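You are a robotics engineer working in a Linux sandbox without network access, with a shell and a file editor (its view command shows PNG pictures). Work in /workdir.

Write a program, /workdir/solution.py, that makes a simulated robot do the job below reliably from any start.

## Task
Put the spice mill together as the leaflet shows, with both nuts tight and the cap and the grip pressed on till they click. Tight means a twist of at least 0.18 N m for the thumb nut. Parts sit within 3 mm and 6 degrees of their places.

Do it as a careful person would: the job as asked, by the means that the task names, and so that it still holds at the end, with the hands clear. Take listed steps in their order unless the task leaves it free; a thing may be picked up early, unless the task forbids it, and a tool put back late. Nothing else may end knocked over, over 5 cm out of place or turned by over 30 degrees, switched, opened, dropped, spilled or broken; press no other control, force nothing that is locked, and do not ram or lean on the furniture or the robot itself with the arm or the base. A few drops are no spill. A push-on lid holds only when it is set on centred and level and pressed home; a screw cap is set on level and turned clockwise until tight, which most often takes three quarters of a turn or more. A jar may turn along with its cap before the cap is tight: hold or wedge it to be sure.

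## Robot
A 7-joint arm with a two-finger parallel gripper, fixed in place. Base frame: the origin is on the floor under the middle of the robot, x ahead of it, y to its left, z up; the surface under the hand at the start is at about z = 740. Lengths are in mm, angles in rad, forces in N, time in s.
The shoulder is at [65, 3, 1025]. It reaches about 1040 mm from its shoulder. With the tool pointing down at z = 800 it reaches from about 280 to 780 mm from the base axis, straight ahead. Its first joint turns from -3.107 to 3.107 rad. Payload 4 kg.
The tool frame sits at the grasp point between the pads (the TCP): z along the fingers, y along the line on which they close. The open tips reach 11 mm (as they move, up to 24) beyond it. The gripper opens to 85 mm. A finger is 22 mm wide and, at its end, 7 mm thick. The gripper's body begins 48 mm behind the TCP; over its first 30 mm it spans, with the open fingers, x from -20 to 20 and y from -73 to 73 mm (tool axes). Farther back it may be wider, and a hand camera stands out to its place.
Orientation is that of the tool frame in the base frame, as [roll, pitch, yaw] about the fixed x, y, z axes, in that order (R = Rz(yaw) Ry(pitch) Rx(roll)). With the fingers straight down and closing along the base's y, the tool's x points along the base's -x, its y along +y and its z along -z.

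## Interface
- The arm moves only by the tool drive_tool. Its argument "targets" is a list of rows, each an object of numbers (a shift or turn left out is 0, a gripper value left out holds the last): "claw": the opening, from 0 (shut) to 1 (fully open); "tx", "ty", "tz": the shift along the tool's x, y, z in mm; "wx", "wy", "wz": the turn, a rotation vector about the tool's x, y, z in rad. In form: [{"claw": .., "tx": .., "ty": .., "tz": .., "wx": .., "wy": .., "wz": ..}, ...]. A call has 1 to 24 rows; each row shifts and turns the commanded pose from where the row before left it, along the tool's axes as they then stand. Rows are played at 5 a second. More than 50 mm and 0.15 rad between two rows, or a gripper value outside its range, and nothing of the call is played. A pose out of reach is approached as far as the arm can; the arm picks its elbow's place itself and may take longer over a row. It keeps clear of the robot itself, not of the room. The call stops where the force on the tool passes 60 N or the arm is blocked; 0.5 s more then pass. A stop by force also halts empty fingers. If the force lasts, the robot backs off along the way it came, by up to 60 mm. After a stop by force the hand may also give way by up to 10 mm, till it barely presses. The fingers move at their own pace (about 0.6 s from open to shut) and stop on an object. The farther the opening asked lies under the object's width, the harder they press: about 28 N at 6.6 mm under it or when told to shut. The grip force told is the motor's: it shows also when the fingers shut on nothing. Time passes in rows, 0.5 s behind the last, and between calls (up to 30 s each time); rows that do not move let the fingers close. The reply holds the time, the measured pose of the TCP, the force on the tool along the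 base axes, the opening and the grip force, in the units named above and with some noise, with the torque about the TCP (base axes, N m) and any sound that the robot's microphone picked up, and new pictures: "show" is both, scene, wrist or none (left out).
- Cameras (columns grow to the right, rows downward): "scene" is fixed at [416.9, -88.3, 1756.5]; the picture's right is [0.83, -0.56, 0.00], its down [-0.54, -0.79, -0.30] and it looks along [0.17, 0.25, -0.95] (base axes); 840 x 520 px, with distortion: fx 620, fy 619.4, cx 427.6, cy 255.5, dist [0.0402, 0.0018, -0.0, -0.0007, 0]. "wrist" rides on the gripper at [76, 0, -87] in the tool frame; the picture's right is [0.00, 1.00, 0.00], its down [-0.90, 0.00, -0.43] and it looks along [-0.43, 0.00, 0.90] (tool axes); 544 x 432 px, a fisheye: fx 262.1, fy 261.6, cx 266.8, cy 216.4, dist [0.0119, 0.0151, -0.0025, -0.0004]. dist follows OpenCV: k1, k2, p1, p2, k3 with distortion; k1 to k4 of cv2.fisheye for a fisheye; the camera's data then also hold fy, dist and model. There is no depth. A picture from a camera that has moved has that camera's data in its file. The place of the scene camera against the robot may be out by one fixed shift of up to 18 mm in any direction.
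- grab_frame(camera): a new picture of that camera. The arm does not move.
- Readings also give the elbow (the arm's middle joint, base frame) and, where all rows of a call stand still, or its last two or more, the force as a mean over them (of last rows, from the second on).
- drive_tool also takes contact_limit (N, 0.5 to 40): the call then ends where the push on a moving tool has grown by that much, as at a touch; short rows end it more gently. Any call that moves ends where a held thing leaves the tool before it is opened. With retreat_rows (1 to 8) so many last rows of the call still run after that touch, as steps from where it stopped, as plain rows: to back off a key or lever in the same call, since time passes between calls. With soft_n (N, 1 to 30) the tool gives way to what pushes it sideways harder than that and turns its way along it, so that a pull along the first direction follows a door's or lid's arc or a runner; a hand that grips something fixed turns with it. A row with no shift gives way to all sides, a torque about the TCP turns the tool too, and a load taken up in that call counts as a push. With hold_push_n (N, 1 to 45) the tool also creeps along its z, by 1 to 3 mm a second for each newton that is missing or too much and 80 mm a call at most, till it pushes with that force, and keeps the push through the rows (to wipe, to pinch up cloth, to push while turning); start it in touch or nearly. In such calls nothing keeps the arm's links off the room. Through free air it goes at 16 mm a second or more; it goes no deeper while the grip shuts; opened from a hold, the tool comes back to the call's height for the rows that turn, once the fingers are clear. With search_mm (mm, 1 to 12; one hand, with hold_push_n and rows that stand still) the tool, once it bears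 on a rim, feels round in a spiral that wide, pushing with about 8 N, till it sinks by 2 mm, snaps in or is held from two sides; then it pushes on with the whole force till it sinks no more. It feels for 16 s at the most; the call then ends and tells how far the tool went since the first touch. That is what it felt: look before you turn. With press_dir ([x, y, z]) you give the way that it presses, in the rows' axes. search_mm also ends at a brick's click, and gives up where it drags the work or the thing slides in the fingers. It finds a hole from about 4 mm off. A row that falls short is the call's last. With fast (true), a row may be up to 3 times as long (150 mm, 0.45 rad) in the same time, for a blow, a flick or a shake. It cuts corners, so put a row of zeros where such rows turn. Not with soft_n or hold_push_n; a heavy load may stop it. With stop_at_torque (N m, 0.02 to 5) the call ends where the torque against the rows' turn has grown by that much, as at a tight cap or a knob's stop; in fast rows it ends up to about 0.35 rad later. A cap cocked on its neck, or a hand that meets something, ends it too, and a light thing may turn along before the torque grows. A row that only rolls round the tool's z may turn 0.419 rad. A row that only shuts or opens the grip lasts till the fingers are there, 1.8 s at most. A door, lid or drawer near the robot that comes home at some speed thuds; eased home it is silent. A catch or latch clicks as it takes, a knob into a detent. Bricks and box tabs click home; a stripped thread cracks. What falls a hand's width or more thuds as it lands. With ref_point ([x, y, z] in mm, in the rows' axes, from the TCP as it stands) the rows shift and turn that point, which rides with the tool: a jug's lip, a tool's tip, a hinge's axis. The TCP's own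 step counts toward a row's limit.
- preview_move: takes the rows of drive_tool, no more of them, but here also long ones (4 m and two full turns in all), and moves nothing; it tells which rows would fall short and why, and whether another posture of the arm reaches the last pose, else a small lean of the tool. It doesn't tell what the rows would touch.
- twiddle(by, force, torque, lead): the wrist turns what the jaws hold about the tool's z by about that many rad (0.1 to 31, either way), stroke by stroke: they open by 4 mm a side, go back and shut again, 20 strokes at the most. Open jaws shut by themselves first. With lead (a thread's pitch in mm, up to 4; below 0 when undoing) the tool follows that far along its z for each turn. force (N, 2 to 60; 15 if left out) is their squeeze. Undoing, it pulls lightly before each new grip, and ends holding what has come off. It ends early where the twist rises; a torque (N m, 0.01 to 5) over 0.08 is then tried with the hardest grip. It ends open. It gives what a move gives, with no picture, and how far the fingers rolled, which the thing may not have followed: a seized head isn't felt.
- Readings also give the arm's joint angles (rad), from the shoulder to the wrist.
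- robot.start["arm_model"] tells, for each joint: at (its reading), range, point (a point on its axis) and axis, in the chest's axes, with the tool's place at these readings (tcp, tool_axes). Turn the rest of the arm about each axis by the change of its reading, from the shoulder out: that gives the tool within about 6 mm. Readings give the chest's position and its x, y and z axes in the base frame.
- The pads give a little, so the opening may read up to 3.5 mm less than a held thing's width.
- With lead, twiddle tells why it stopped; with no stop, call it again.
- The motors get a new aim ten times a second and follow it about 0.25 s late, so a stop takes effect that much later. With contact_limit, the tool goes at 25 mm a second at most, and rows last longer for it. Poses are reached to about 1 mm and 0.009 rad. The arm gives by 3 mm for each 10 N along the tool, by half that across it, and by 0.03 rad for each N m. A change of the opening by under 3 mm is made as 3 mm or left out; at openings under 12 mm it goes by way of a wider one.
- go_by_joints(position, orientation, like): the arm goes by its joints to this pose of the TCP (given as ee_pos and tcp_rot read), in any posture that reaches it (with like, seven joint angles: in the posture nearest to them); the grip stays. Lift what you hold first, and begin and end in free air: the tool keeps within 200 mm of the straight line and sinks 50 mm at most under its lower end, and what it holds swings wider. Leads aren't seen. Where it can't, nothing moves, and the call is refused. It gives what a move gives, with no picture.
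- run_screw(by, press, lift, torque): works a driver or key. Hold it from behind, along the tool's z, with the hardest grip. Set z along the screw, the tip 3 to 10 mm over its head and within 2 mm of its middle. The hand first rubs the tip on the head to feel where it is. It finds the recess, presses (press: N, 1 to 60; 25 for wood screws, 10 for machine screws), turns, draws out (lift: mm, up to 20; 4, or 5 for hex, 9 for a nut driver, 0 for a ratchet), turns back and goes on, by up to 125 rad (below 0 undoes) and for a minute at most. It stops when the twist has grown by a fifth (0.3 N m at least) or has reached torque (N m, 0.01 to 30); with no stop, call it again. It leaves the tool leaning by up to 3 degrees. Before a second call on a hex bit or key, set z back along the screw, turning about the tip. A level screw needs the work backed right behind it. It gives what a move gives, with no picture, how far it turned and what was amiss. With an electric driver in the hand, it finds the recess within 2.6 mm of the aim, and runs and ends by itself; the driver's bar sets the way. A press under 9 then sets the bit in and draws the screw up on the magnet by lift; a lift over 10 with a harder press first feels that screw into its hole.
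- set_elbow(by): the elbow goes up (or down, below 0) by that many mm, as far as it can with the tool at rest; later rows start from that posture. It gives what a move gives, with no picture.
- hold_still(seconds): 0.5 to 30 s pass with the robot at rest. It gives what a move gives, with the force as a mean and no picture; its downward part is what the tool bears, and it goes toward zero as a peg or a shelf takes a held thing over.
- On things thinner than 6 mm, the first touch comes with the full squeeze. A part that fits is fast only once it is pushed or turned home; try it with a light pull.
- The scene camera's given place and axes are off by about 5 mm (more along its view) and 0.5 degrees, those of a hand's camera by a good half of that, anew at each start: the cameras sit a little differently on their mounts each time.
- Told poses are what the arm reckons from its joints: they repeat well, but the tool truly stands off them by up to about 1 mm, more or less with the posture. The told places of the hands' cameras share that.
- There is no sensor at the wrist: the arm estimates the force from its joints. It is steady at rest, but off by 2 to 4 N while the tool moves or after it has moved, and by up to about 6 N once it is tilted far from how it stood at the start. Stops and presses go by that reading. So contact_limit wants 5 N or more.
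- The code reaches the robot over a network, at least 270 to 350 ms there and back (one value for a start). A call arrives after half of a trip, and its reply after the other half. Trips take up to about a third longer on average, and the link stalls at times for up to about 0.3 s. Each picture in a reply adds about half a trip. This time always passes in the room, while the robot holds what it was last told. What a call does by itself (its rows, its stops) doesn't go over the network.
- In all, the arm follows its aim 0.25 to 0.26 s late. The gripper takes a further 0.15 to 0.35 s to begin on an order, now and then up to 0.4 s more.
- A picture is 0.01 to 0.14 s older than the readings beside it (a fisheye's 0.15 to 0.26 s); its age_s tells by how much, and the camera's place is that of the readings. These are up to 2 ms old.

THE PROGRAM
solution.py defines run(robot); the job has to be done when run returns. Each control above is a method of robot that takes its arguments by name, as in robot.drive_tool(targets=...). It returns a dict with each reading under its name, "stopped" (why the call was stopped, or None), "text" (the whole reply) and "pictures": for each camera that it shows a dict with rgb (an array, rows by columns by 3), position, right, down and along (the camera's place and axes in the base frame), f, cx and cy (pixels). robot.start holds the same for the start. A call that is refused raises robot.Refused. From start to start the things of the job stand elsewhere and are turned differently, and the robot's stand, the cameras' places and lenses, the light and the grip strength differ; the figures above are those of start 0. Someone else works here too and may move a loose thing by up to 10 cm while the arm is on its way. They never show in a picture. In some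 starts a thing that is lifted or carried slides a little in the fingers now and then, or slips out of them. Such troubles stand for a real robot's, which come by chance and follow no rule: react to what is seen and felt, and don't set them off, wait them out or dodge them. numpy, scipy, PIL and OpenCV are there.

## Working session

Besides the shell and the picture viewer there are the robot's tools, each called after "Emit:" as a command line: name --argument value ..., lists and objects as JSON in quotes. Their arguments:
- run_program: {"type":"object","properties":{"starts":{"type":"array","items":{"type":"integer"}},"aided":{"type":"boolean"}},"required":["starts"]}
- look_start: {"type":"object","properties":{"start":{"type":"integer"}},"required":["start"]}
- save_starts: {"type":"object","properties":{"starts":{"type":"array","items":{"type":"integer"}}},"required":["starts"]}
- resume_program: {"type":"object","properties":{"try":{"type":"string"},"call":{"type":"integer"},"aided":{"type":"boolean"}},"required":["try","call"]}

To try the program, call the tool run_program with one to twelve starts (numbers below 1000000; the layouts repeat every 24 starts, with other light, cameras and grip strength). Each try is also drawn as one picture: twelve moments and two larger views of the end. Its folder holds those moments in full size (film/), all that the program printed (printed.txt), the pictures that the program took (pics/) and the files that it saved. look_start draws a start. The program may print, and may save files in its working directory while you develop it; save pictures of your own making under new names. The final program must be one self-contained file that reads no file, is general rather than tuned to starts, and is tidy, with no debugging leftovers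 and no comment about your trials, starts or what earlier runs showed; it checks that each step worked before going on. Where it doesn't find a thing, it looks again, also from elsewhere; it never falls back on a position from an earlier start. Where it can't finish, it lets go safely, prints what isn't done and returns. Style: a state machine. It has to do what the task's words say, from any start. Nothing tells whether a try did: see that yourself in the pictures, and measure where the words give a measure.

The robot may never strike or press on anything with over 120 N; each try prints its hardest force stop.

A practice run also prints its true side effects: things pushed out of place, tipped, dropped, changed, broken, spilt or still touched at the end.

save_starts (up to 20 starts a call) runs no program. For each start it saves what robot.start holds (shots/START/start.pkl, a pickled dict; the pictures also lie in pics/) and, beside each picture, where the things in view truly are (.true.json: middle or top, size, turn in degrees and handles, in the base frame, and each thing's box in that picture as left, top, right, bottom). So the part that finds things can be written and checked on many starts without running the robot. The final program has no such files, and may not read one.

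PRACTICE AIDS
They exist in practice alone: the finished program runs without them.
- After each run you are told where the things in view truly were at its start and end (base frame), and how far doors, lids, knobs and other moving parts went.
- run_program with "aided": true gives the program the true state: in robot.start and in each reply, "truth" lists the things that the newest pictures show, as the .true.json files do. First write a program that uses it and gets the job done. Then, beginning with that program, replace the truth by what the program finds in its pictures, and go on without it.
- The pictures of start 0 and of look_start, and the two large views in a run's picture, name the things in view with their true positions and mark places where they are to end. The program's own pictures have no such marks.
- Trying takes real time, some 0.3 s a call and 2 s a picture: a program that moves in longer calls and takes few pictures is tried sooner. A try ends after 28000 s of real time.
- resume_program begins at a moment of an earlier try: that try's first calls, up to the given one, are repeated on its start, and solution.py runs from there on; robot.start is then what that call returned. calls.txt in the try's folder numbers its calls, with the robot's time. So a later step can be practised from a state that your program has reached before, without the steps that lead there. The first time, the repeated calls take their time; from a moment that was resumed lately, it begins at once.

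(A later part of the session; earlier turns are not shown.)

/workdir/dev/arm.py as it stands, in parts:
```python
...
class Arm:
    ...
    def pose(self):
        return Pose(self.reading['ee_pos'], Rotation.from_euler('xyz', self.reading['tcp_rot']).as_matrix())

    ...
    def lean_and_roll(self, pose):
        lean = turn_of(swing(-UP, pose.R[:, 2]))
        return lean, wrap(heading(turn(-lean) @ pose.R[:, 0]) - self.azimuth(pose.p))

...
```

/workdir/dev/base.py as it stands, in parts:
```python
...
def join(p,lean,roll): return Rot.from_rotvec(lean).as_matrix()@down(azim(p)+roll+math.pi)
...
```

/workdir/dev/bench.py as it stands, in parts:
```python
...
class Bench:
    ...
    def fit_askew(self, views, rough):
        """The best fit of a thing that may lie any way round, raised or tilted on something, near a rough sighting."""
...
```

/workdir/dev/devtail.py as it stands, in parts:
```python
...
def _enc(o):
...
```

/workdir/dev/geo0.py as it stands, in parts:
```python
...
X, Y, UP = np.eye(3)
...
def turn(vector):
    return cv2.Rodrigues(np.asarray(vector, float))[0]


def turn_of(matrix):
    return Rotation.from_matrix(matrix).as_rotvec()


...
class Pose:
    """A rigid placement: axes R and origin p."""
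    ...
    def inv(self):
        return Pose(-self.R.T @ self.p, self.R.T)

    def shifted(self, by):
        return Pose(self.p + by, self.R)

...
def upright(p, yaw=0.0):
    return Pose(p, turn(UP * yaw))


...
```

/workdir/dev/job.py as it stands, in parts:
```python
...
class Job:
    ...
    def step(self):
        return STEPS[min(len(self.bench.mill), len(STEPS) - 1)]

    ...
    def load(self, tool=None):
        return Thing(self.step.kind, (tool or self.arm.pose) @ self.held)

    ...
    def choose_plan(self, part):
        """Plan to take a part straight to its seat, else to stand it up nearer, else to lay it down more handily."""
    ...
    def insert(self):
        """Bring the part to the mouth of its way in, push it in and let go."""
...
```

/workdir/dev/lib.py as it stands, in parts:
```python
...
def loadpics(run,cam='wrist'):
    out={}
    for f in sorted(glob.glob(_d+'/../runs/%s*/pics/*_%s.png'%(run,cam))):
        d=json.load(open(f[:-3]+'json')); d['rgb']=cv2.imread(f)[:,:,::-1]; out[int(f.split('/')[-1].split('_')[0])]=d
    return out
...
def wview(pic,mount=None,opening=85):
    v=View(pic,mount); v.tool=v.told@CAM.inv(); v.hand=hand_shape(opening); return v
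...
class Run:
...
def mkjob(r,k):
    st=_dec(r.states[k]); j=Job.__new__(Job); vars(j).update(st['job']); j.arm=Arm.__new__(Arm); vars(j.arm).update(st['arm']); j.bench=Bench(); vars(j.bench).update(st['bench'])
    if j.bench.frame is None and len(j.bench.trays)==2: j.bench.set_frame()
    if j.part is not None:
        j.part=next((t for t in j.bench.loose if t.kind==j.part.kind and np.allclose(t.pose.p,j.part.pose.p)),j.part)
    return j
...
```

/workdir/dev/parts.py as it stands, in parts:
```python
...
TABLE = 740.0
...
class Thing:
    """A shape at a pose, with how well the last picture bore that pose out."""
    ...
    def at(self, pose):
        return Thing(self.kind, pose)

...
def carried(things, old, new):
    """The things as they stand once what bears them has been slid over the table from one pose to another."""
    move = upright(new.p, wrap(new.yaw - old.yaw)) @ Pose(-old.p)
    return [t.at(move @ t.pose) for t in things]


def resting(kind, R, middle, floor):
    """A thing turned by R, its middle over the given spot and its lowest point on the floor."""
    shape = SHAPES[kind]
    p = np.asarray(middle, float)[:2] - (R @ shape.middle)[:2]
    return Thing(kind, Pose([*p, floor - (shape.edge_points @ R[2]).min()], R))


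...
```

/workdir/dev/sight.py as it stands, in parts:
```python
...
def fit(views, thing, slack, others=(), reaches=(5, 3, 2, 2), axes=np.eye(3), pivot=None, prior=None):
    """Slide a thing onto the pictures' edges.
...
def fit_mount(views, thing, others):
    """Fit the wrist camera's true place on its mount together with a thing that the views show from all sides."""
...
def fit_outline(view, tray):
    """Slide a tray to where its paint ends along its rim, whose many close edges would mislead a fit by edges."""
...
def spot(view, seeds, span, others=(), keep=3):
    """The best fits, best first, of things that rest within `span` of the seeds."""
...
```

Emit:
run_program --starts '[282,283,284,285,286,287,288,289]'

```text
start 282: the program ran to its end; ended at 1078 s after 246 calls; force stops 0; side effects: none; picture: runs/035_start282/film.png
truly, at the start (base frame, mm): spice mill body middle [586.0, 75.0, 792.0], turned 107.0 degrees; spice catcher middle [658.0, 362.0, 762.0], turned -89.0 degrees; mill deck middle [755.0, 324.0, 756.0], turned -89.0 degrees; grinding ring middle [574.0, 261.0, 755.0], turned -89.0 degrees; grinding spindle middle [659.0, 252.0, 805.0], turned -89.0 degrees; brass hopper middle [765.0, -216.0, 767.0], turned -94.0 degrees; hopper cover middle [679.0, -150.0, 750.0], turned -94.0 degrees; red collar middle [674.0, -230.0, 750.0], turned -94.0 degrees; crank arm middle [587.0, -200.0, 756.0], turned -94.0 degrees; thumb nut middle [572.0, 401.0, 752.0], turned -89.0 degrees; thumb nut middle [572.0, 339.0, 752.0], turned -89.0 degrees; spindle cap middle [670.0, -290.0, 753.0], turned -94.0 degrees; crank grip middle [515.0, -192.0, 753.0], turned -173.0 degrees; blue mill tray middle [673.0, -210.0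, 746.0], turned -94.0 degrees; tea towel middle [442.0, -499.0, 764.0], its own corners [[556.0, -515.0, 741.0], [463.0, -470.0, 741.0], [323.0, -545.0, 741.0], [390.0, -458.0, 741.0]], 19% lying open
truly, at the end (base frame, mm): spice mill body middle [553.0, 55.0, 792.0], turned -84.0 degrees; spice catcher middle [539.0, 53.0, 771.0], turned -84.0 degrees; mill deck middle [554.0, 54.0, 821.0], turned -84.0 degrees; grinding ring middle [554.0, 54.0, 822.0], turned -111.0 degrees; brass hopper middle [553.0, 54.0, 854.0], turned -84.0 degrees; hopper cover middle [553.0, 54.0, 881.0], turned -39.0 degrees; red collar middle [554.0, 54.0, 891.0], turned -63.0 degrees; crank arm middle [558.0, 16.0, 905.0], turned -83.0 degrees; thumb nut middle [546.0, 122.0, 843.0], turned 171.0 degrees; thumb nut middle [560.0, -13.0, 843.0], turned 176.0 degrees; spindle cap middle [554.0, 53.0, 915.0], turned -33.0 degrees; crank grip middle [563.0, -22.0, 919.0], turned -110.0 degrees; blue mill tray middle [673.0, -210.0, 746.0], turned -94.0 degrees; teal mill tray middle [663.0, 322.0, 749.0], turned -89.0 degrees
The mill is put together.

start 283: the program ran to its end; ended at 495 s after 155 calls; force stops 0; side effects: none; picture: runs/035_start283/film.png
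truly, at the start (base frame, mm): spice mill body middle [534.0, 506.0, 792.0], turned 149.0 degrees; spice catcher middle [289.0, 695.0, 762.0], turned -41.0 degrees; mill deck middle [382.0, 742.0, 756.0], turned -41.0 degrees; grinding ring middle [309.0, 565.0, 755.0], turned -41.0 degrees; grinding spindle middle [372.0, 623.0, 805.0], turned -41.0 degrees; brass hopper middle [752.0, 371.0, 767.0], turned -45.0 degrees; hopper cover middle [646.0, 349.0, 750.0], turned -45.0 degrees; red collar middle [703.0, 293.0, 750.0], turned -45.0 degrees; crank arm middle [772.0, 82.0, 751.0], turned 41.0 degrees; thumb nut middle [203.0, 657.0, 752.0], turned -41.0 degrees; thumb nut middle [250.0, 616.0, 752.0], turned -41.0 degrees; spindle cap middle [745.0, 250.0, 753.0], turned -45.0 degrees; crank grip middle [705.0, 206.0, 759.0], turned 82.0 degrees
truly, at the end (base frame, mm): spice mill body middle [390.0, 381.0, 792.0], turned -42.0 degrees; spice catcher middle [382.0, 372.0, 771.0], turned -42.0 degrees; mill deck middle [389.0, 381.0, 821.0], turned -41.0 degrees; grinding ring middle [390.0, 381.0, 822.0], turned -38.0 degrees; grinding spindle middle [351.0, 610.0, 754.0], turned -8.0 degrees; brass hopper middle [752.0, 371.0, 767.0], turned -45.0 degrees; hopper cover middle [646.0, 349.0, 750.0], turned -45.0 degrees; red collar middle [703.0, 293.0, 750.0], turned -45.0 degrees; crank arm middle [772.0, 82.0, 751.0], turned 41.0 degrees; thumb nut middle [215.0, 644.0, 752.0], turned -43.0 degrees; thumb nut middle [260.0, 602.0, 752.0], turned -43.0 degrees; spindle cap middle [745.0, 250.0, 753.0], turned -45.0 degrees; crank grip middle [705.0, 206.0, 759.0], turned 82.0 degrees; teal mill tray middle [335.0, 655.0, 749.0], turned -43.0 degrees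; spice mill leaflet middle [705.0, 672.0, 873.0], turned -44.0 degrees
spindle: something is in its way
spindle: something is in its way
spindle: something is in its way
spindle: something is in its way
spindle: there is no way to take it
spindle: there is no way to take it
spindle: there is no way to take it
spindle: there is no way to take it
spindle: there is no way to take it
spindle: there is no way to take it
spindle: there is no way to take it
spindle: there is no way to take it
spindle: there is no way to take it
Not done: spindle, hopper, first thumb nut, second thumb nut, hopper cover, red collar, crank arm, spindle cap, crank grip

start 284: the program ran to its end; ended at 1063 s after 257 calls; force stops 0; side effects: none; picture: runs/035_start284/film.png
truly, at the start (base frame, mm): spice mill body middle [635.0, 14.0, 792.0], turned -5.0 degrees; spice catcher middle [647.0, 345.0, 762.0], turned -83.0 degrees; mill deck middle [748.0, 317.0, 756.0], turned -83.0 degrees; grinding ring middle [575.0, 236.0, 755.0], turned -83.0 degrees; grinding spindle middle [660.0, 236.0, 805.0], turned -83.0 degrees; brass hopper middle [754.0, -241.0, 767.0], turned -88.0 degrees; hopper cover middle [662.0, -184.0, 750.0], turned -88.0 degrees; red collar middle [664.0, -264.0, 750.0], turned -88.0 degrees; crank arm middle [571.0, -206.0, 756.0], turned -88.0 degrees; thumb nut middle [558.0, 375.0, 752.0], turned -83.0 degrees; thumb nut middle [565.0, 313.0, 752.0], turned -83.0 degrees; spindle cap middle [666.0, -324.0, 753.0], turned -88.0 degrees; crank grip middle [482.0, -269.0, 753.0], turned 179.0 degrees; teal mill tray middle [657.0, 306.0, 749.0], turned -83.0 degrees
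truly, at the end (base frame, mm): spice mill body middle [561.0, 29.0, 792.0], turned -87.0 degrees; spice catcher middle [549.0, 28.0, 771.0], turned -87.0 degrees; mill deck middle [562.0, 29.0, 821.0], turned -87.0 degrees; brass hopper middle [561.0, 29.0, 854.0], turned -87.0 degrees; hopper cover middle [561.0, 30.0, 881.0], turned -42.0 degrees; red collar middle [561.0, 29.0, 891.0], turned -64.0 degrees; crank arm middle [564.0, -8.0, 905.0], turned -86.0 degrees; thumb nut middle [565.0, -39.0, 843.0], turned 166.0 degrees; thumb nut middle [558.0, 97.0, 843.0], turned -155.0 degrees; spindle cap middle [561.0, 29.0, 915.0], turned -26.0 degrees; crank grip middle [567.0, -47.0, 920.0], turned 45.0 degrees; blue mill tray middle [662.0, -245.0, 746.0], turned -88.0 degrees; teal mill tray middle [657.0, 306.0, 749.0], turned -83.0 degrees
first thumb nut: it is not clearly where it was
crank grip: the arm has come to a limit
The mill is put together.

start 285: the program ran to its end; ended at 1241 s after 305 calls; force stops 0; side effects: none; picture: runs/035_start285/film.png
truly, at the start (base frame, mm): spice mill body middle [472.0, 440.0, 792.0], turned -111.0 degrees; spice catcher middle [304.0, 699.0, 762.0], turned -48.0 degrees; mill deck middle [402.0, 734.0, 756.0], turned -48.0 degrees; grinding ring middle [307.0, 568.0, 755.0], turned -48.0 degrees; grinding spindle middle [377.0, 617.0, 805.0], turned -48.0 degrees; brass hopper middle [760.0, 364.0, 767.0], turned -45.0 degrees; hopper cover middle [654.0, 343.0, 750.0], turned -45.0 degrees; red collar middle [711.0, 286.0, 750.0], turned -45.0 degrees; crank arm middle [650.0, 222.0, 756.0], turned 4.0 degrees; thumb nut middle [213.0, 672.0, 752.0], turned -48.0 degrees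; thumb nut middle [255.0, 626.0, 752.0], turned -48.0 degrees; spindle cap middle [754.0, 244.0, 753.0], turned -45.0 degrees; crank grip middle [658.0, 94.0, 753.0], turned -133.0 degrees
truly, at the end (base frame, mm): spice mill body middle [400.0, 376.0, 792.0], turned -42.0 degrees; spice catcher middle [391.0, 366.0, 771.0], turned -42.0 degrees; mill deck middle [400.0, 376.0, 821.0], turned -42.0 degrees; grinding ring middle [400.0, 376.0, 822.0], turned -73.0 degrees; brass hopper middle [400.0, 376.0, 854.0], turned -42.0 degrees; hopper cover middle [400.0, 376.0, 881.0], turned -5.0 degrees; red collar middle [400.0, 377.0, 891.0], turned -19.0 degrees; crank arm middle [428.0, 351.0, 905.0], turned -41.0 degrees; thumb nut middle [349.0, 421.0, 843.0], turned -148.0 degrees; thumb nut middle [450.0, 330.0, 843.0], turned -125.0 degrees; spindle cap middle [400.0, 376.0, 915.0], turned 11.0 degrees; crank grip middle [457.0, 326.0, 920.0], turned -24.0 degrees; blue mill tray middle [696.0, 299.0, 746.0], turned -45.0 degrees; teal mill tray middle [334.0, 673.0, 749.0], turned -48.0 degrees
spice catcher: it is not clearly where it was
hopper: it does not go in
crank grip: it cannot be made out in the fingers
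crank grip: it cannot be made out in the fingers
The mill is put together.

start 286: the program ran to its end; ended at 1052 s after 256 calls; force stops 0; side effects: none; picture: runs/035_start286/film.png
truly, at the start (base frame, mm): spice mill body middle [687.0, 0.0, 792.0], turned 173.0 degrees; spice catcher middle [663.0, 317.0, 762.0], turned -96.0 degrees; mill deck middle [755.0, 268.0, 756.0], turned -96.0 degrees; grinding ring middle [568.0, 226.0, 755.0], turned -96.0 degrees; grinding spindle middle [652.0, 208.0, 805.0], turned -96.0 degrees; brass hopper middle [754.0, -213.0, 767.0], turned -89.0 degrees; hopper cover middle [663.0, -155.0, 750.0], turned -89.0 degrees; red collar middle [665.0, -235.0, 750.0], turned -89.0 degrees; crank arm middle [538.0, -405.0, 751.0], turned -168.0 degrees; thumb nut middle [582.0, 366.0, 752.0], turned -96.0 degrees; thumb nut middle [576.0, 304.0, 752.0], turned -96.0 degrees; spindle cap middle [666.0, -295.0, 753.0], turned -89.0 degrees; crank grip middle [565.0, -231.0, 759.0], turned 26.0 degrees; blue mill tray middle [663.0, -215.0, 746.0], turned -89.0 degrees
truly, at the end (base frame, mm): spice mill body middle [564.0, 30.0, 792.0], turned -86.0 degrees; spice catcher middle [551.0, 30.0, 771.0], turned -86.0 degrees; mill deck middle [565.0, 30.0, 821.0], turned -86.0 degrees; grinding ring middle [565.0, 30.0, 822.0], turned -113.0 degrees; brass hopper middle [565.0, 31.0, 854.0], turned -86.0 degrees; hopper cover middle [565.0, 30.0, 881.0], turned -42.0 degrees; red collar middle [565.0, 31.0, 891.0], turned -63.0 degrees; crank arm middle [569.0, -7.0, 906.0], turned -85.0 degrees; thumb nut middle [559.0, 98.0, 843.0], turned 171.0 degrees; thumb nut middle [569.0, -38.0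, 843.0], turned 178.0 degrees; spindle cap middle [565.0, 31.0, 915.0], turned -25.0 degrees; crank grip middle [572.0, -45.0, 920.0], turned -86.0 degrees; blue mill tray middle [663.0, -215.0, 746.0], turned -89.0 degrees; teal mill tray middle [664.0, 277.0, 749.0], turned -96.0 degrees
spindle cap: it is not clearly where it was
The mill is put together.

start 287: the program ran to its end; ended at 1105 s after 262 calls; force stops 0; side effects: none; picture: runs/035_start287/film.png
truly, at the start (base frame, mm): spice mill body middle [587.0, -25.0, 792.0], turned -175.0 degrees; spice catcher middle [665.0, 278.0, 762.0], turned -96.0 degrees; mill deck middle [756.0, 228.0, 756.0], turned -96.0 degrees; grinding ring middle [569.0, 188.0, 755.0], turned -96.0 degrees; grinding spindle middle [652.0, 169.0, 805.0], turned -96.0 degrees; brass hopper middle [747.0, -246.0, 767.0], turned -94.0 degrees; hopper cover middle [661.0, -180.0, 750.0], turned -94.0 degrees; red collar middle [656.0, -260.0, 750.0], turned -94.0 degrees; crank arm middle [557.0, -267.0, 756.0], turned -63.0 degrees; thumb nut middle [584.0, 327.0, 752.0], turned -96.0 degrees; thumb nut middle [577.0, 266.0, 752.0], turned -96.0 degrees; spindle cap middle [652.0, -320.0, 753.0], turned -94.0 degrees; crank grip middle [549.0, -435.0, 753.0], turned -139.0 degrees; teal mill tray middle [665.0, 238.0, 749.0], turned -96.0 degrees
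truly, at the end (base frame, mm): spice mill body middle [562.0, 1.0, 792.0], turned -91.0 degrees; spice catcher middle [548.0, 2.0, 771.0], turned -90.0 degrees; mill deck middle [562.0, 2.0, 821.0], turned -91.0 degrees; grinding ring middle [563.0, 2.0, 822.0], turned -114.0 degrees; brass hopper middle [561.0, 1.0, 854.0], turned -91.0 degrees; hopper cover middle [562.0, 2.0, 881.0], turned -56.0 degrees; red collar middle [562.0, 2.0, 891.0], turned -68.0 degrees; crank arm middle [561.0, -36.0, 905.0], turned -92.0 degrees; thumb nut middle [561.0, -67.0, 843.0], turned 169.0 degrees; thumb nut middle [562.0, 69.0, 843.0], turned -169.0 degrees; spindle cap middle [562.0, 1.0, 915.0], turned -35.0 degrees; crank grip middle [560.0, -75.0, 920.0], turned -69.0 degrees; blue mill tray middle [655.0, -240.0, 746.0], turned -94.0 degrees; teal mill tray middle [665.0, 238.0, 749.0], turned -96.0 degrees
crank arm: the fingers did not close on it
The mill is put together.

start 288: the program ran to its end; ended at 1123 s after 291 calls; force stops 0; side effects: none; picture: runs/035_start288/film.png
truly, at the start (base frame, mm): spice mill body middle [618.0, 80.0, 792.0], turned -61.0 degrees; spice catcher middle [668.0, 382.0, 762.0], turned -93.0 degrees; mill deck middle [762.0, 337.0, 756.0], turned -93.0 degrees; grinding ring middle [578.0, 286.0, 755.0], turned -93.0 degrees; grinding spindle middle [662.0, 272.0, 805.0], turned -93.0 degrees; brass hopper middle [754.0, -172.0, 767.0], turned -92.0 degrees; hopper cover middle [665.0, -109.0, 750.0], turned -92.0 degrees; red collar middle [663.0, -189.0, 750.0], turned -92.0 degrees; crank arm middle [571.0, -194.0, 756.0], turned -62.0 degrees; thumb nut middle [585.0, 426.0, 752.0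], turned -93.0 degrees; thumb nut middle [582.0, 364.0, 752.0], turned -93.0 degrees; spindle cap middle [661.0, -249.0, 753.0], turned -92.0 degrees; crank grip middle [491.0, -104.0, 753.0], turned 49.0 degrees; blue mill tray middle [662.0, -169.0, 746.0], turned -92.0 degrees; spice mill leaflet middle [927.0, 80.0, 873.0], turned -90.0 degrees; teal mill tray middle [671.0, 342.0, 749.0], turned -93.0 degrees
truly, at the end (base frame, mm): spice mill body middle [551.0, 88.0, 792.0], turned -79.0 degrees; spice catcher middle [538.0, 86.0, 771.0], turned -79.0 degrees; mill deck middle [552.0, 87.0, 821.0], turned -80.0 degrees; grinding ring middle [552.0, 87.0, 822.0], turned -120.0 degrees; brass hopper middle [551.0, 89.0, 854.0], turned -79.0 degrees; hopper cover middle [551.0, 88.0, 881.0], turned 10.0 degrees; red collar middle [551.0, 88.0, 891.0], turned -57.0 degrees; crank arm middle [558.0, 52.0, 906.0], turned -80.0 degrees; thumb nut middle [563.0, 21.0, 843.0], turned -178.0 degrees; thumb nut middle [538.0, 155.0, 843.0], turned 143.0 degrees; spindle cap middle [552.0, 88.0, 915.0], turned -23.0 degrees; crank grip middle [565.0, 14.0, 920.0], turned -15.0 degrees; blue mill tray middle [662.0, -169.0, 746.0], turned -92.0 degrees; teal mill tray middle [671.0, 342.0, 749.0], turned -93.0 degrees
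first thumb nut: it has shifted in the fingers
first thumb nut: it has shifted in the fingers
hopper cover: stopped in row 11: the held thing left the tool; the commanded pose is now the measured one
The mill is put together.

start 289: the program ran to its end; ended at 1215 s after 300 calls; force stops 0; side effects: none; picture: runs/035_start289/film.png
truly, at the start (base frame, mm): spice mill body middle [455.0, 483.0, 792.0], turned 177.0 degrees; spice catcher middle [256.0, 728.0, 762.0], turned -42.0 degrees; mill deck middle [350.0, 773.0, 756.0], turned -42.0 degrees; grinding ring middle [274.0, 598.0, 755.0], turned -42.0 degrees; grinding spindle middle [338.0, 654.0, 805.0], turned -42.0 degrees; brass hopper middle [740.0, 380.0, 767.0], turned -43.0 degrees; hopper cover middle [635.0, 354.0, 750.0], turned -43.0 degrees; red collar middle [694.0, 300.0, 750.0], turned -43.0 degrees; crank arm middle [583.0, 286.0, 756.0], turned 101.0 degrees; thumb nut middle [169.0, 691.0, 752.0], turned -42.0 degrees; thumb nut middle [216.0, 650.0, 752.0], turned -42.0 degrees; spindle cap middle [738.0, 259.0, 753.0], turned -43.0 degrees; crank grip middle [700.0, 222.0, 759.0], turned -8.0 degrees
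truly, at the end (base frame, mm): spice mill body middle [367.0, 393.0, 792.0], turned -39.0 degrees; spice catcher middle [359.0, 384.0, 771.0], turned -38.0 degrees; mill deck middle [366.0, 393.0, 821.0], turned -39.0 degrees; grinding ring middle [366.0, 394.0, 822.0], turned -58.0 degrees; brass hopper middle [366.0, 393.0, 854.0], turned -39.0 degrees; hopper cover middle [366.0, 393.0, 881.0], turned -5.0 degrees; red collar middle [366.0, 393.0, 891.0], turned -18.0 degrees; crank arm middle [396.0, 370.0, 906.0], turned -37.0 degrees; thumb nut middle [420.0, 350.0, 843.0], turned -146.0 degrees; thumb nut middle [314.0, 435.0, 843.0], turned -72.0 degrees; spindle cap middle [366.0, 392.0, 915.0], turned -1.0 degrees; crank grip middle [427.0, 346.0, 920.0], turned 116.0 degrees; blue mill tray middle [678.0, 312.0, 746.0], turned -43.0 degrees; teal mill tray middle [289.0, 705.0, 749.0], turned -42.0 degrees
deck: it does not go in
deck: it does not go in
The mill is put together.
```

View /workdir/runs/035_start283/film.png

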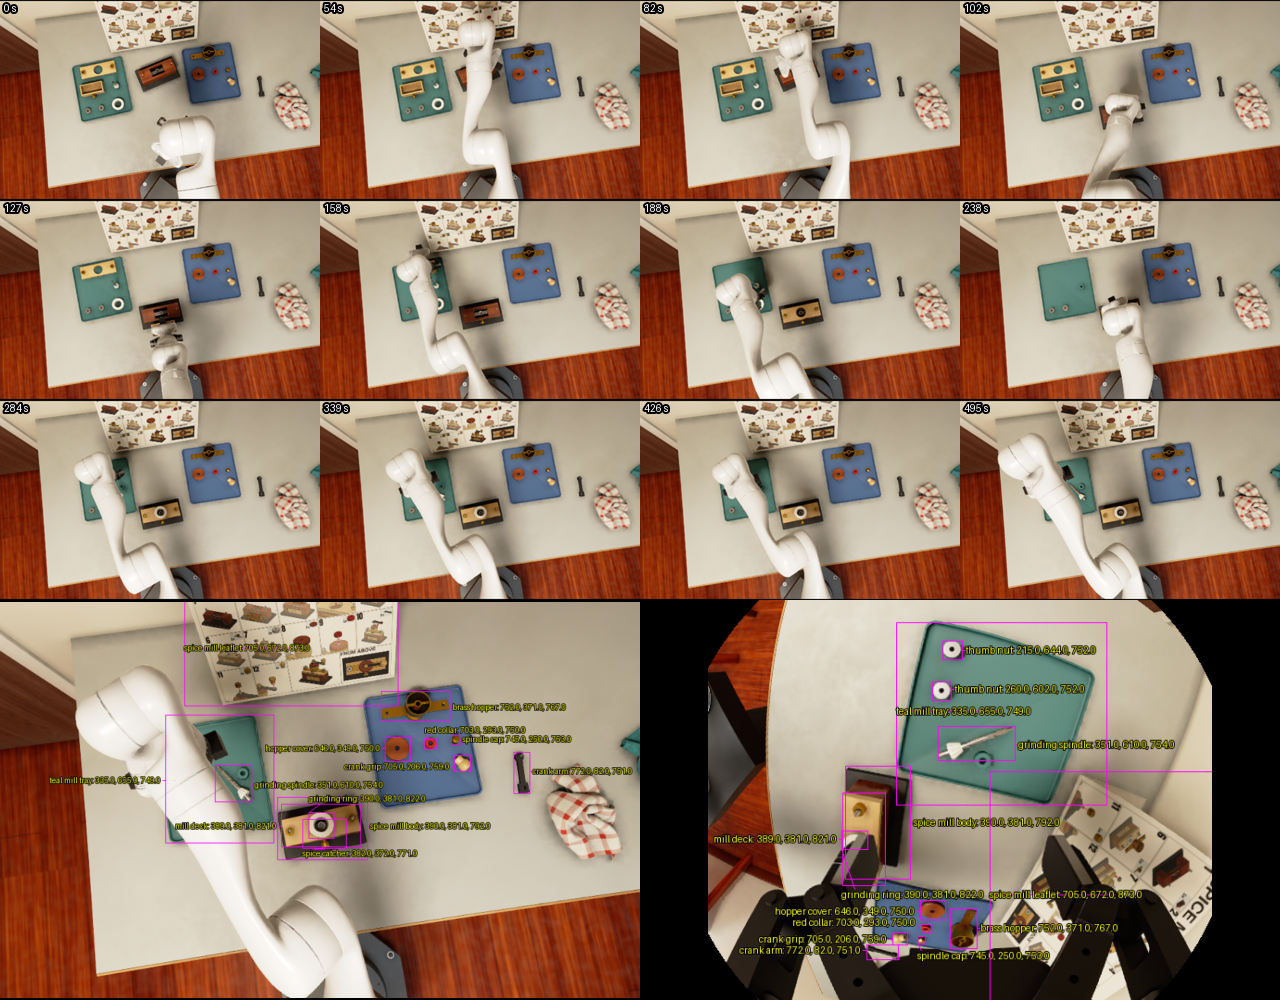

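```bash
cd /workdir/runs; ls 035_start283/pics | grep png | tr '\n' ' '; echo; sed -n 64,160p 035_start283/calls.txt | awk '{printf "%s:%s:%s ", $1,$2,substr($4,1,5)}'; cat ../dev/show.py; cat ../dev/devtail.py
```

```text
000_scene.png 000_wrist.png 003_wrist.png 004_wrist.png 006_wrist.png 007_wrist.png 009_wrist.png 010_wrist.png 012_wrist.png 013_wrist.png 015_wrist.png 016_wrist.png 027_wrist.png 032_wrist.png 033_wrist.png 043_wrist.png 052_wrist.png 053_wrist.png 062_wrist.png 070_wrist.png 071_wrist.png 078_wrist.png 085_wrist.png 087_wrist.png 093_wrist.png 095_wrist.png 096_wrist.png 103_wrist.png 110_wrist.png 117_wrist.png 123_wrist.png 128_wrist.png 129_wrist.png 130_wrist.png 132_wrist.png 137_wrist.png 138_wrist.png 139_wrist.png 144_wrist.png 145_wrist.png 146_wrist.png 151_wrist.png 152_wrist.png 153_wrist.png 158_wrist.png 159_wrist.png 160_wrist.png 165_wrist.png 166_wrist.png 167_wrist.png 172_wrist.png 173_wrist.png 174_wrist.png 179_wrist.png 180_wrist.png 181_wrist.png 186_wrist.png 187_wrist.png 188_wrist.png 
64:212.6:drive 65:216.6:drive 66:219.7:drive 67:222.3:drive 68:224.2:drive 69:225.7:drive 70:226.9:drive 71:231.3:drive 72:232.6:drive 73:237.5:drive 74:241.5:drive 75:242.8:drive 76:243.9:drive 77:245.6:drive 78:246.8:drive 79:249.1:drive 80:252.8:drive 81:254.0:drive 82:255.1:drive 83:256.6:drive 84:257.9:drive 85:260.1:drive 86:263.8:drive 87:265.1:drive 88:266.2:drive 89:267.7:drive 90:268.9:drive 91:271.2:drive 92:274.9:drive 93:276.1:drive 94:277.2:drive 95:278.7:drive 96:279.9:drive 97:284.5:drive 98:286.8:drive 99:290.8:drive 100:292.3:drive 101:294.4:drive 102:298.4:drive 103:302.4:drive 104:306.4:drive 105:314.3:drive 106:316.3:drive 107:321.9:drive 108:323.4:drive 109:327.4:drive 110:331.4:drive 111:337.2:drive 112:339.1:drive 113:345.6:drive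 114:346.8:drive 115:350.8:drive 116:354.8:drive 117:359.9:drive 118:361.7:drive 119:367.4:drive 120:368.6:drive 121:372.6:drive 122:376.7:drive 123:381.8:drive 124:383.6:drive 125:389.4:drive 126:390.8:drive 127:394.8:drive 128:398.9:drive 129:404.0:drive 130:405.8:drive 131:411.6:drive 132:412.9:drive 133:416.9:drive 134:420.9:drive 135:425.7:drive 136:427.6:drive 137:433.4:drive 138:434.7:drive 139:438.7:drive 140:442.7:drive 141:447.8:drive 142:449.6:drive 143:455.4:drive 144:456.6:drive 145:460.6:drive 146:464.6:drive 147:469.6:drive 148:471.5:drive 149:477.2:drive 150:478.5:drive 151:482.6:drive 152:486.6:drive 153:491.6:drive 154:493.4:drive 155:495.3:drive """show.py run n [n...] : overlay of the believed state on the pictures of these calls"""
from lib import *
import sys
r=Run(sys.argv[1]+'*'); ims=[]
scale=float(os.environ.get('S',1.5))
for n in map(int,sys.argv[2:]):
    v=r.view(n); st=r.state(n); j=st['job']; T=list(st['bench']['mill'])+[t for t in st['bench']['loose']]
    if j['held'] is not None and r.shots[n][2]<80: T.append(Thing(STEPS[len(st['bench']['mill'])].kind,v.tool@j['held']))
    im=overlay(v,[] if os.environ.get('RAW') else T,scale,False); cv2.putText(im,str(n),(5,25),0,0.8,(255,255,255),2); ims.append(im)
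montage(ims,int(os.environ.get('C',2)),'m1.png')


import pickle, base64, time as _time, copyreg
np.set_printoptions(precision=2, suppress=True, linewidth=200)
_LOG = []; _N = [0]; _JOB = [None]
def _fmt(a):
    if isinstance(a, (float, np.floating)): return '%.2f' % a
    if isinstance(a, (list, tuple)): return '(' + ', '.join(_fmt(x) for x in a) + ')'
    if isinstance(a, str): return ' | '.join(l for l in a.split('\n') if not l.startswith(('chest', 'elbow', 'joints allow', 'tcp_rot', 'time_s', 'joint an')))
    return str(a)
def _enc(o):
    if isinstance(o, Thing): return ('T', o.kind, o.pose.p, o.pose.R, o.match)
    if isinstance(o, Pose): return ('P', o.p, o.R)
    if isinstance(o, State): return ('S', o.name)
    if isinstance(o, Step): return ('St', STEPS.index(o))
    if isinstance(o, (Plan, Grasp, Hold)): return ('N', type(o).__name__, [_enc(x) for x in o])
    if isinstance(o, list): return ('L', [_enc(x) for x in o if not isinstance(x, View)])
    if isinstance(o, collections.Counter): return ('C', [(_enc(k), v) for k, v in o.items()])
    if isinstance(o, dict): return ('D', {k: _enc(v) for k, v in o.items()})
    return ('V', o)
def _dec(e):
    t = e[0]
    if t == 'T': return Thing(e[1], Pose(e[2], e[3]), e[4])
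    if t == 'P': return Pose(e[1], e[2])
    if t == 'S': return State[e[1]]
    if t == 'St': return STEPS[e[1]]
    if t == 'N': return globals()[e[1]](*[_dec(x) for x in e[2]])
    if t == 'L': return [_dec(x) for x in e[1]]
    if t == 'C': return collections.Counter({_dec(k): v for k, v in e[1]})
    if t == 'D': return {k: _dec(v) for k, v in e[1].items()}
    return e[1]
_STATES = {}
def trace(*a):
    if isinstance(a[0], Job):
        j = _JOB[0] = a[0]
        _STATES[_N[0], j.state.name] = _enc(dict(job={k: v for k, v in vars(j).items() if k not in ('robot', 'arm', 'bench')}, bench=vars(j.bench),
                                   arm={k: v for k, v in vars(j.arm).items() if k not in ('robot', 'reading')}))
        a = ('== %s %s t=%.0f cpu=%.0f mb=%d' % (j.state.name, j.step.name, j.arm.reading['time_s'], _time.process_time(), __import__('resource').getrusage(0).ru_maxrss / 1024),)
    with open('trace.txt', 'a') as f: f.write('[%d] ' % _N[0] + ' '.join(_fmt(x) for x in a) + '\n')
class _Spy:
    def __init__(s, r): s.r = r; s.start = r.start; s.Refused = r.Refused; s.shots = {}; s.truth = {}
    def __getattr__(s, name):
        def f(**k):
            if AIDED and name == 'drive_tool' and 0: k.setdefault('show', 'wrist')
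            _N[0] += 1
            if _N[0] > MAX_CALLS: raise RuntimeError('too many calls')
            r = getattr(s.r, name)(**k)
            if 'wrist' in r.get('pictures', {}): s.shots[_N[0]] = (r['ee_pos'], r['tcp_rot'], r['opening'], r['pictures']['wrist']['position'])
            if 'truth' in r and r.get('pictures'): s.truth[_N[0]] = r['truth']
            if r.get('stopped') and 'as much as was asked' not in r['stopped']: trace('stopped:', name, r['stopped'])
            if 'heard' in r['text']: trace('heard:', repr(r.get('heard')))
            with open('calls.log', 'a') as g: g.write('[%d] %s %s %s -> %s\n' % (_N[0], name, {a: b for a, b in k.items() if a != 'targets'}, len(k.get('targets', ())), r['text'].replace('\n', ' | ')))
            return r
        return f
AIDED = False
MAX_CALLS = 460
def run(robot):
    spy = _Spy(robot)
    try:
        if RESUME:
            n, e = pickle.loads(base64.b64decode(RESUME)); st = _dec(e); _N[0] = n
            spy.start = dict(robot.start); spy.start['arm_model'] = {'point': [[60, 0, 0], [60, 0, 0]]}
            job = Job(spy); vars(job).update(st['job']); vars(job.bench).update(st['bench']); vars(job.arm).update(st['arm'])
        else:
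            job = Job(spy)
        job.run()
    finally:
        pickle.dump((_STATES, spy.shots, spy.truth), open('states.pkl', 'wb'))
```

```bash
cd /workdir/dev; python - <<'E'
import cv2,numpy as np
ims=[]
for n in ('087','093','095','096','103','110','117','123','128'):
    im=cv2.imread(f'../runs/035_start283/pics/{n}_wrist.png'); cv2.putText(im,n,(5,25),0,0.8,(255,255,255),2); ims.append(im)
cv2.imwrite('m1.png',np.vstack([np.hstack(ims[k:k+3]) for k in (0,3,6)]))
E
cat ../runs/035_start283/pics/096_wrist.json | head -40; cat lib.py | head -70
```

```text
{"position": [391.4, 411.2, 1008.5], "right": [0.8932, -0.4497, 0.0053], "down": [-0.4095, -0.8084, 0.423], "along": [-0.186, -0.3799, -0.9061], "f": 262.1, "cx": 266.8, "cy": 216.4, "fy": 261.6, "dist": [0.0119, 0.0151, -0.0025, -0.0004], "model": "fisheye", "age_s": 0.157}import pickle, json, glob, time, os
_d=os.path.dirname(os.path.abspath(__file__))
for _f in ('geo0.py','parts.py','sight.py','arm.py','bench.py','job.py'):
    if os.path.exists(_d+'/'+_f): exec(compile(open(_d+'/'+_f).read(),_f,'exec'))
np.set_printoptions(precision=2,suppress=True,linewidth=170)
NAMES={'spice mill body':'body','spice catcher':'drawer','mill deck':'deck','grinding ring':'ring','grinding spindle':'spindle','brass hopper':'hopper','hopper cover':'cover','red collar':'collar','crank arm':'arm','thumb nut':'nut','spindle cap':'cap','crank grip':'grip','blue mill tray':'blue tray','teal mill tray':'teal tray'}
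def loadpics(run,cam='wrist'):
    out={}
    for f in sorted(glob.glob(_d+'/../runs/%s*/pics/*_%s.png'%(run,cam))):
        d=json.load(open(f[:-3]+'json')); d['rgb']=cv2.imread(f)[:,:,::-1]; out[int(f.split('/')[-1].split('_')[0])]=d
    return out
from mont import montage
CAM=Pose(LENS,square_up(np.array([[0,1,0],[-0.902,0,-0.4315],[-0.4315,0,0.902]]).T))
def wview(pic,mount=None,opening=85):
    v=View(pic,mount); v.tool=v.told@CAM.inv(); v.hand=hand_shape(opening); return v
def truth(i):
    return [t for t in json.load(open(_d+'/../shots/%d/pics/000_scene.true.json'%(i%24)))['things'] if t['name'] in NAMES]
def overlay(v,things,scale=3,crop=True,others=(),pad=12):
    im=cv2.resize(v.rgb[:,:,::-1].clip(0,255).astype(np.uint8),None,fx=scale,fy=scale,interpolation=cv2.INTER_CUBIC); U=[]
    for t in things:
        P,T=seen_edges(v,t,[o for o in list(things)+list(others) if o is not t]); uv=v.pixels(t.pose(P)); U.append(uv)
        for u in uv: cv2.circle(im,tuple(np.round((u+0.5)*scale-0.5).astype(int)),1,(0,255,0),-1)
    U=np.vstack(U) if U else []
    if crop and len(U):
        lo=(np.maximum(U.min(0)-pad,0)*scale).astype(int); hi=((U.max(0)+pad)*scale).astype(int); im=im[lo[1]:hi[1],lo[0]:hi[0]]
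    return im[::-1,::-1].copy()
exec(open(_d+'/devtail.py').read().split('_STATES = {}')[0].replace('np.set_printoptions','(lambda **k:0)'))
class Run:
    def __init__(s,name):
        s.dir=(glob.glob(_d+'/../runs/'+name.rstrip('*'))+glob.glob(_d+'/../runs/%s'%name))[0]; s.states,s.shots,s.truth=pickle.load(open(s.dir+'/states.pkl','rb'))
        s.files={}
        for f in sorted(glob.glob(s.dir+'/pics/*_wrist.json')):
            if f.endswith('true.json'): continue
            d=json.load(open(f))
            for n,sh in s.shots.items():
                if np.allclose(sh[3],d['position'],atol=0.06) and n not in s.files: s.files[n]=f; break
    def state(s,n):
        k=[k for k in s.states if k[0]<=n][-1]; return _dec(s.states[k])
    def view(s,n,mount=None):
        d=json.load(open(s.files[n])); d['rgb']=cv2.imread(s.files[n][:-4]+'png')[:,:,::-1]
        v=View(d,mount or s.state(n+3)['arm']['mount']); p,r,o,_=s.shots[n]
        v.tool=Pose(p,Rotation.from_euler('xyz',r).as_matrix()); v.hand=hand_shape(int(np.clip(round(o),0,85))); return v
    def true(s,n):
        return [t for t in s.truth[n] if t['name'] in NAMES]
def trace(*a): pass
def mkjob(r,k):
    st=_dec(r.states[k]); j=Job.__new__(Job); vars(j).update(st['job']); j.arm=Arm.__new__(Arm); vars(j.arm).update(st['arm']); j.bench=Bench(); vars(j.bench).update(st['bench'])
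    if j.bench.frame is None and len(j.bench.trays)==2: j.bench.set_frame()
    if j.part is not None:
        j.part=next((t for t in j.bench.loose if t.kind==j.part.kind and np.allclose(t.pose.p,j.part.pose.p)),j.part)
    return j
@functools.lru_cache(None)
def layout(i):
    T={}
    for d in glob.glob(_d+'/../shots/*'):
        if int(d.split('/')[-1])%24==i%24:
            for f in glob.glob(d+'/pics/*.true.json'):
                ts=[t for t in json.load(open(f))['things'] if t['name'] in NAMES]
                for k in set(t['name'] for t in ts):
                    got=[t for t in ts if t['name']==k]
                    if len(got)>len(T.get(NAMES[k],[])): T[NAMES[k]]=got
    return T
def runs(*pre):
    return [os.path.basename(d) for p in pre for d in sorted(glob.glob(_d+'/../runs/%s*'%p)) if os.path.exists(d+'/states.pkl')]
```

View /workdir/dev/m1.png

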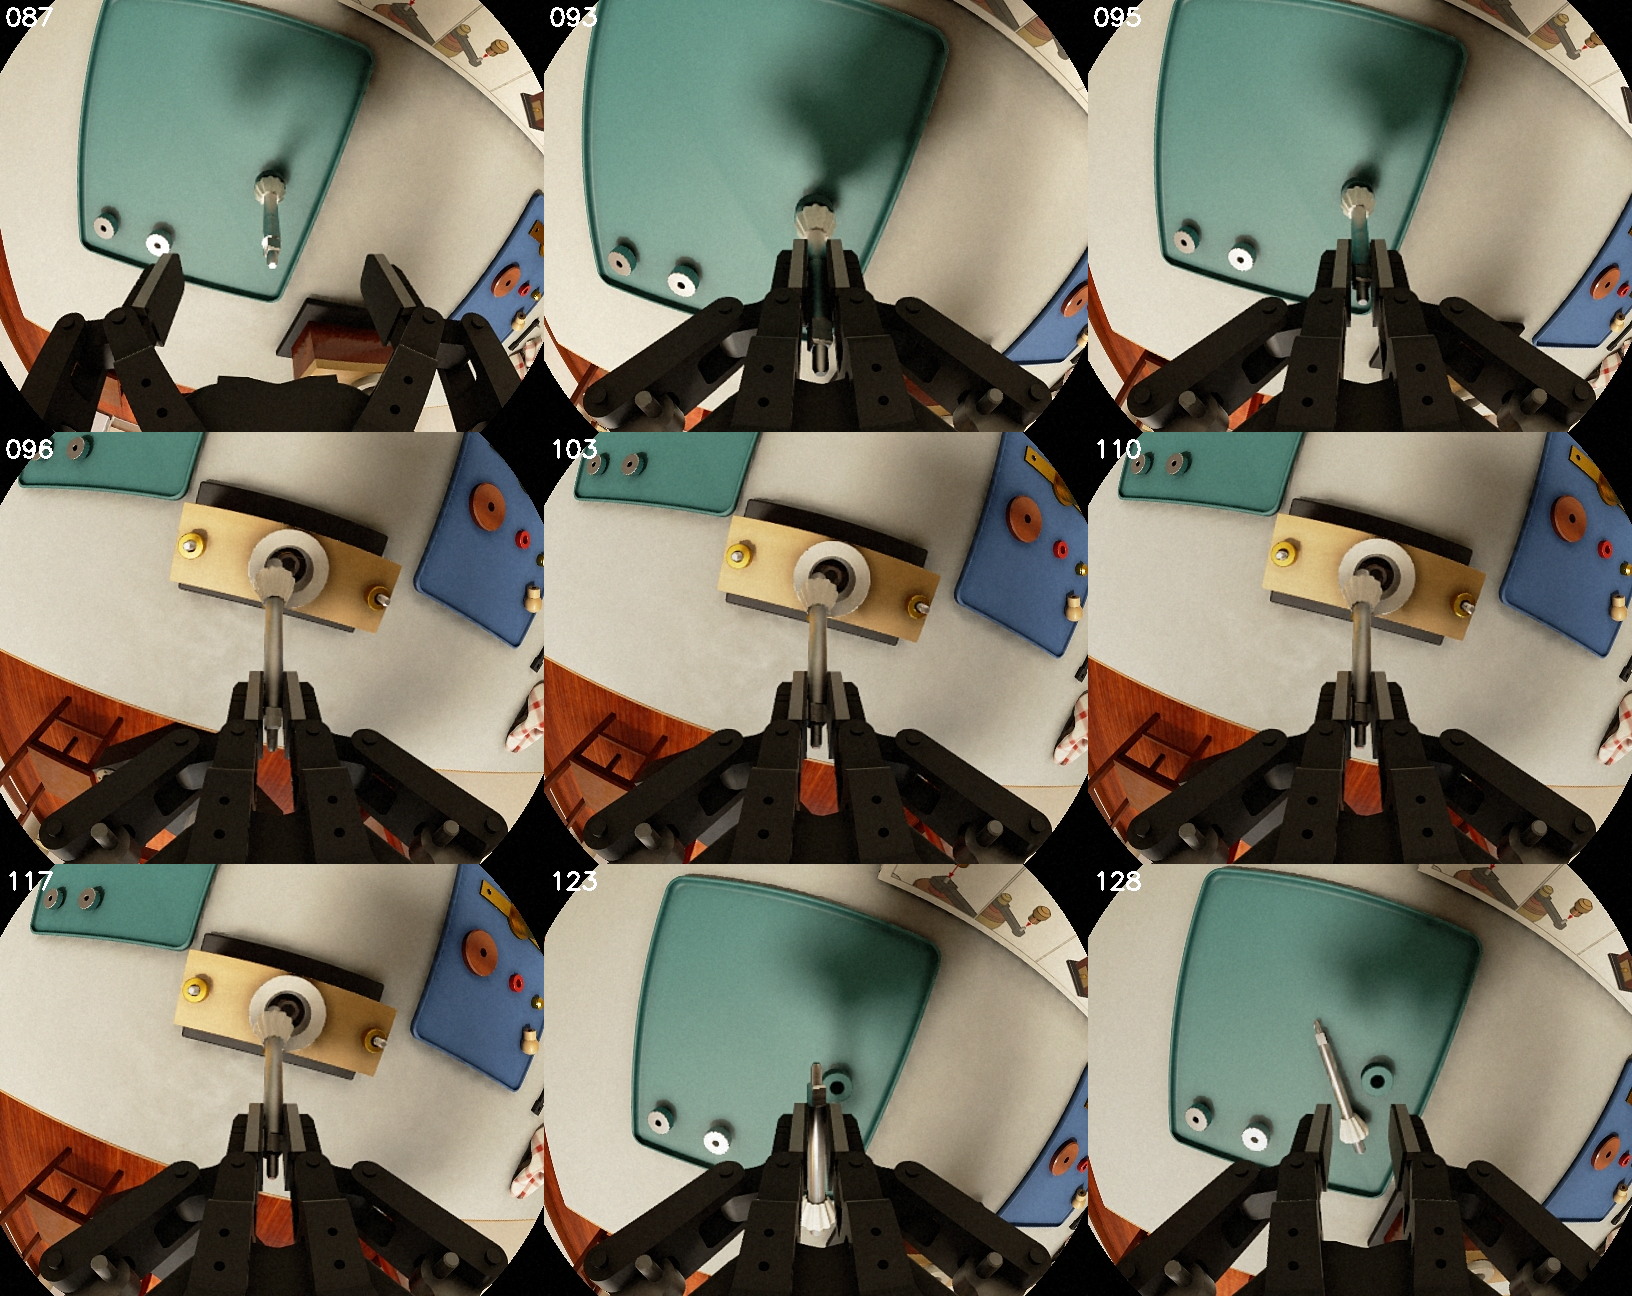

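```bash
cd /workdir/dev; cat > t60.py <<'E'
from lib import *
P=loadpics('035_start283')
tr={'body':(534,506,149)}
views=[wview(P[n]) for n in (9,10,12,13,15,16)]
for n in (3,4,6,7,9,10,12,13,15,16,27): print(n,P[n]['position'])
body=resting('body',turn(UP*math.radians(149)),(534,506),TABLE)
views=[wview(P[n]) for n in (7,9,10,12,13,15)]
mount,found=fit_mount(views,body,[])
print(mount.p,turn_of(mount.R),found.match,found.pose.p)
v=wview(P[87],mount); sp=spot(v,[resting('spindle',turn(UP*math.radians(-43)),(383,605),TABLE+4.6)],20)[0]; print(sp.pose.p,sp.match)
v=wview(P[93],mount,10); held=v.tool.inv()@sp.pose; print(held.p,held.R[:,2])
pickle.dump(_enc([mount,held,sp]),open('s283.pkl','wb'))
for n in (93,95,96,103,110,117):
    v=wview(P[n],mount,10); e=Thing('spindle',v.tool@held); out=[]
    for s in range(0,46,3):
        t=fit([v],e.at(e.pose.shifted(-UP*s)),(1,0.8,1.2,0.01,0.01,0.01)); out.append('%.0f:%.2f'%(e.pose.p[2]-t.pose.p[2],t.match))
    print(n,' '.join(out))
E
python t60.py
```

```text
3 [298.0, 610.7, 1024.3]
4 [458.6, 436.6, 1024.3]
6 [624.1, 270.0, 1024.7]
7 [555.4, 427.1, 971.3]
9 [541.7, 393.2, 951.8]
10 [636.3, 426.8, 943.0]
12 [539.2, 509.3, 991.0]
13 [451.3, 602.1, 943.4]
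15 [438.5, 501.7, 961.7]
16 [469.6, 546.2, 941.3]
27 [449.2, 331.9, 914.2]
[-2.6   1.95  3.82] [-0. -0. -0.] 0.7438917290823907 [534.08 507.34 740.  ]
[372.17 622.61 744.64] 0.7080882704744084
[-2.82 -0.39 78.77] [ 0.01  0.   -1.  ]Traceback (most recent call last):
  File "/workdir/dev/t60.py", line 12, in <module>
    pickle.dump(_enc([mount,held,sp]),open('s283.pkl','wb'))
                ^^^^
NameError: name '_enc' is not defined. Did you mean: 'Bench'?
```

```bash
cd /workdir/dev; sed -i 's/pickle.dump(_enc(\[mount,held,sp\])/pickle.dump([(t.p,t.R) for t in (mount,held,sp.pose)]/' t60.py; python t60.py | tail -6
```

```text
93 0:0.52 2:0.53 6:0.43 9:0.34 12:0.33 15:0.39 18:0.35 20:0.34 24:0.25 27:0.31 30:0.32 33:0.30 36:0.30 39:0.28 42:0.28 45:0.25
95 -0:0.20 3:0.17 6:0.18 9:0.21 12:0.23 15:0.26 18:0.34 21:0.35 24:0.42 27:0.48 30:0.58 33:0.66 36:0.64 39:0.59 42:0.56 45:0.52
96 0:0.16 3:0.24 6:0.22 9:0.22 12:0.23 15:0.22 18:0.22 21:0.24 24:0.29 27:0.32 30:0.30 33:0.29 36:0.31 39:0.33 42:0.31 45:0.35
103 0:0.15 3:0.23 6:0.25 9:0.19 12:0.22 15:0.25 18:0.23 21:0.25 24:0.24 27:0.27 30:0.33 33:0.34 36:0.33 39:0.38 42:0.42 45:0.42
110 0:0.14 3:0.19 6:0.24 9:0.20 12:0.22 15:0.26 18:0.25 21:0.25 24:0.24 27:0.27 30:0.33 33:0.32 36:0.32 39:0.37 42:0.40 45:0.44
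117 0:0.16 3:0.23 6:0.21 9:0.17 12:0.18 15:0.23 18:0.22 21:0.23 23:0.20 27:0.25 30:0.33 33:0.34 36:0.33 39:0.32 42:0.36 45:0.41
```

```bash
cd /workdir/dev; cat > t61.py <<'E'
from lib import *
P=loadpics('035_start283')
mount,held,sp=[Pose(*a) for a in pickle.load(open('s283.pkl','rb'))]
r=Run('031_start259'); k=[k for k in r.states if k[1]=='PICK'][4]; j=mkjob(r,k); b=j.bench
print(k,j.step.name,j.arm.shoulder,[(t.kind,t.middle) for t in b.mill+b.sockets],b.trays['teal tray'].pose.p)
V=[wview(P[n],mount) for n in (186,187,188)]
old=b.trays['teal tray']; new=fit_outline(V[2],old.at(upright((335,655,TABLE),math.radians(-43)+0))); print(new.pose.p,new.pose.yaw,old.pose.yaw,new.match)
b.mill=carried(b.mill,b.mill[0].pose,upright((390,381,TABLE),math.radians(-42)))
b.loose=[t for t in b.loose if t.kind not in('spindle','nut')]+[resting('nut',np.eye(3),p,TABLE+4.6) for p in((215,644),(260,602))]
b.trays['teal tray']=new
so=spot(V[2],[Thing('socket',Pose((380,612,TABLE+4.6)))],15)[0]; print('socket',so.pose.p,so.match)
rough=resting('spindle',turn(Y*1.6),(351,610),TABLE+4.6)
f=b.fit_askew(V,rough); print(f.middle,f.match,f.pose.tilt,f.pose.R[:,2])
b.loose.insert(0,f)
for name,p in(('believed',sp.p),('true',so.pose.p)):
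    b.sockets=[Thing('socket',Pose(p))]
    print(name,'socket in spindle',f.pose.inv()(p))
    t=time.time()
    try:
        plan,st=j.choose_plan(f); print(st,plan.opening,plan.grasp.hold,j.arm.lean_and_roll(plan.grasp.tool))
    except Setback as e: print(e)
    print(time.time()-t)
E
python t61.py
```

```text
(67, 'PICK') spindle [  60.     0.1 1024.7] [('body', array([390.89, 376.47, 791.67])), ('drawer', array([383.5 , 367.98, 770.94])), ('deck', array([391.18, 377.01, 820.96])), ('ring', array([391.36, 378.38, 821.89])), ('socket', array([374.37, 623.85, 751.27]))] [323.28 672.99 740.  ]
[334.19 656.9  740.  ] -0.7502846774455197 -0.709873272153381 0.8571156819661458
socket [390.95 605.8  744.59] 0.3178005891244232
[351.24 610.15 754.05] 0.6262885987095063 1.6694829464309289 [ 0.14  0.99 -0.1 ]
believed socket in spindle [19.46  6.63 76.1 ]
there is no way to take it
0.4491128921508789
true socket in spindle [40.44  6.74 62.13]
True 18.8 Hold(point=(0, 0, 66), width=9.8, band=12, depth=11, across=None, banks=(0.0,)) (array([0., 0., 0.]), 0.3034064703630017)
0.15659356117248535
```

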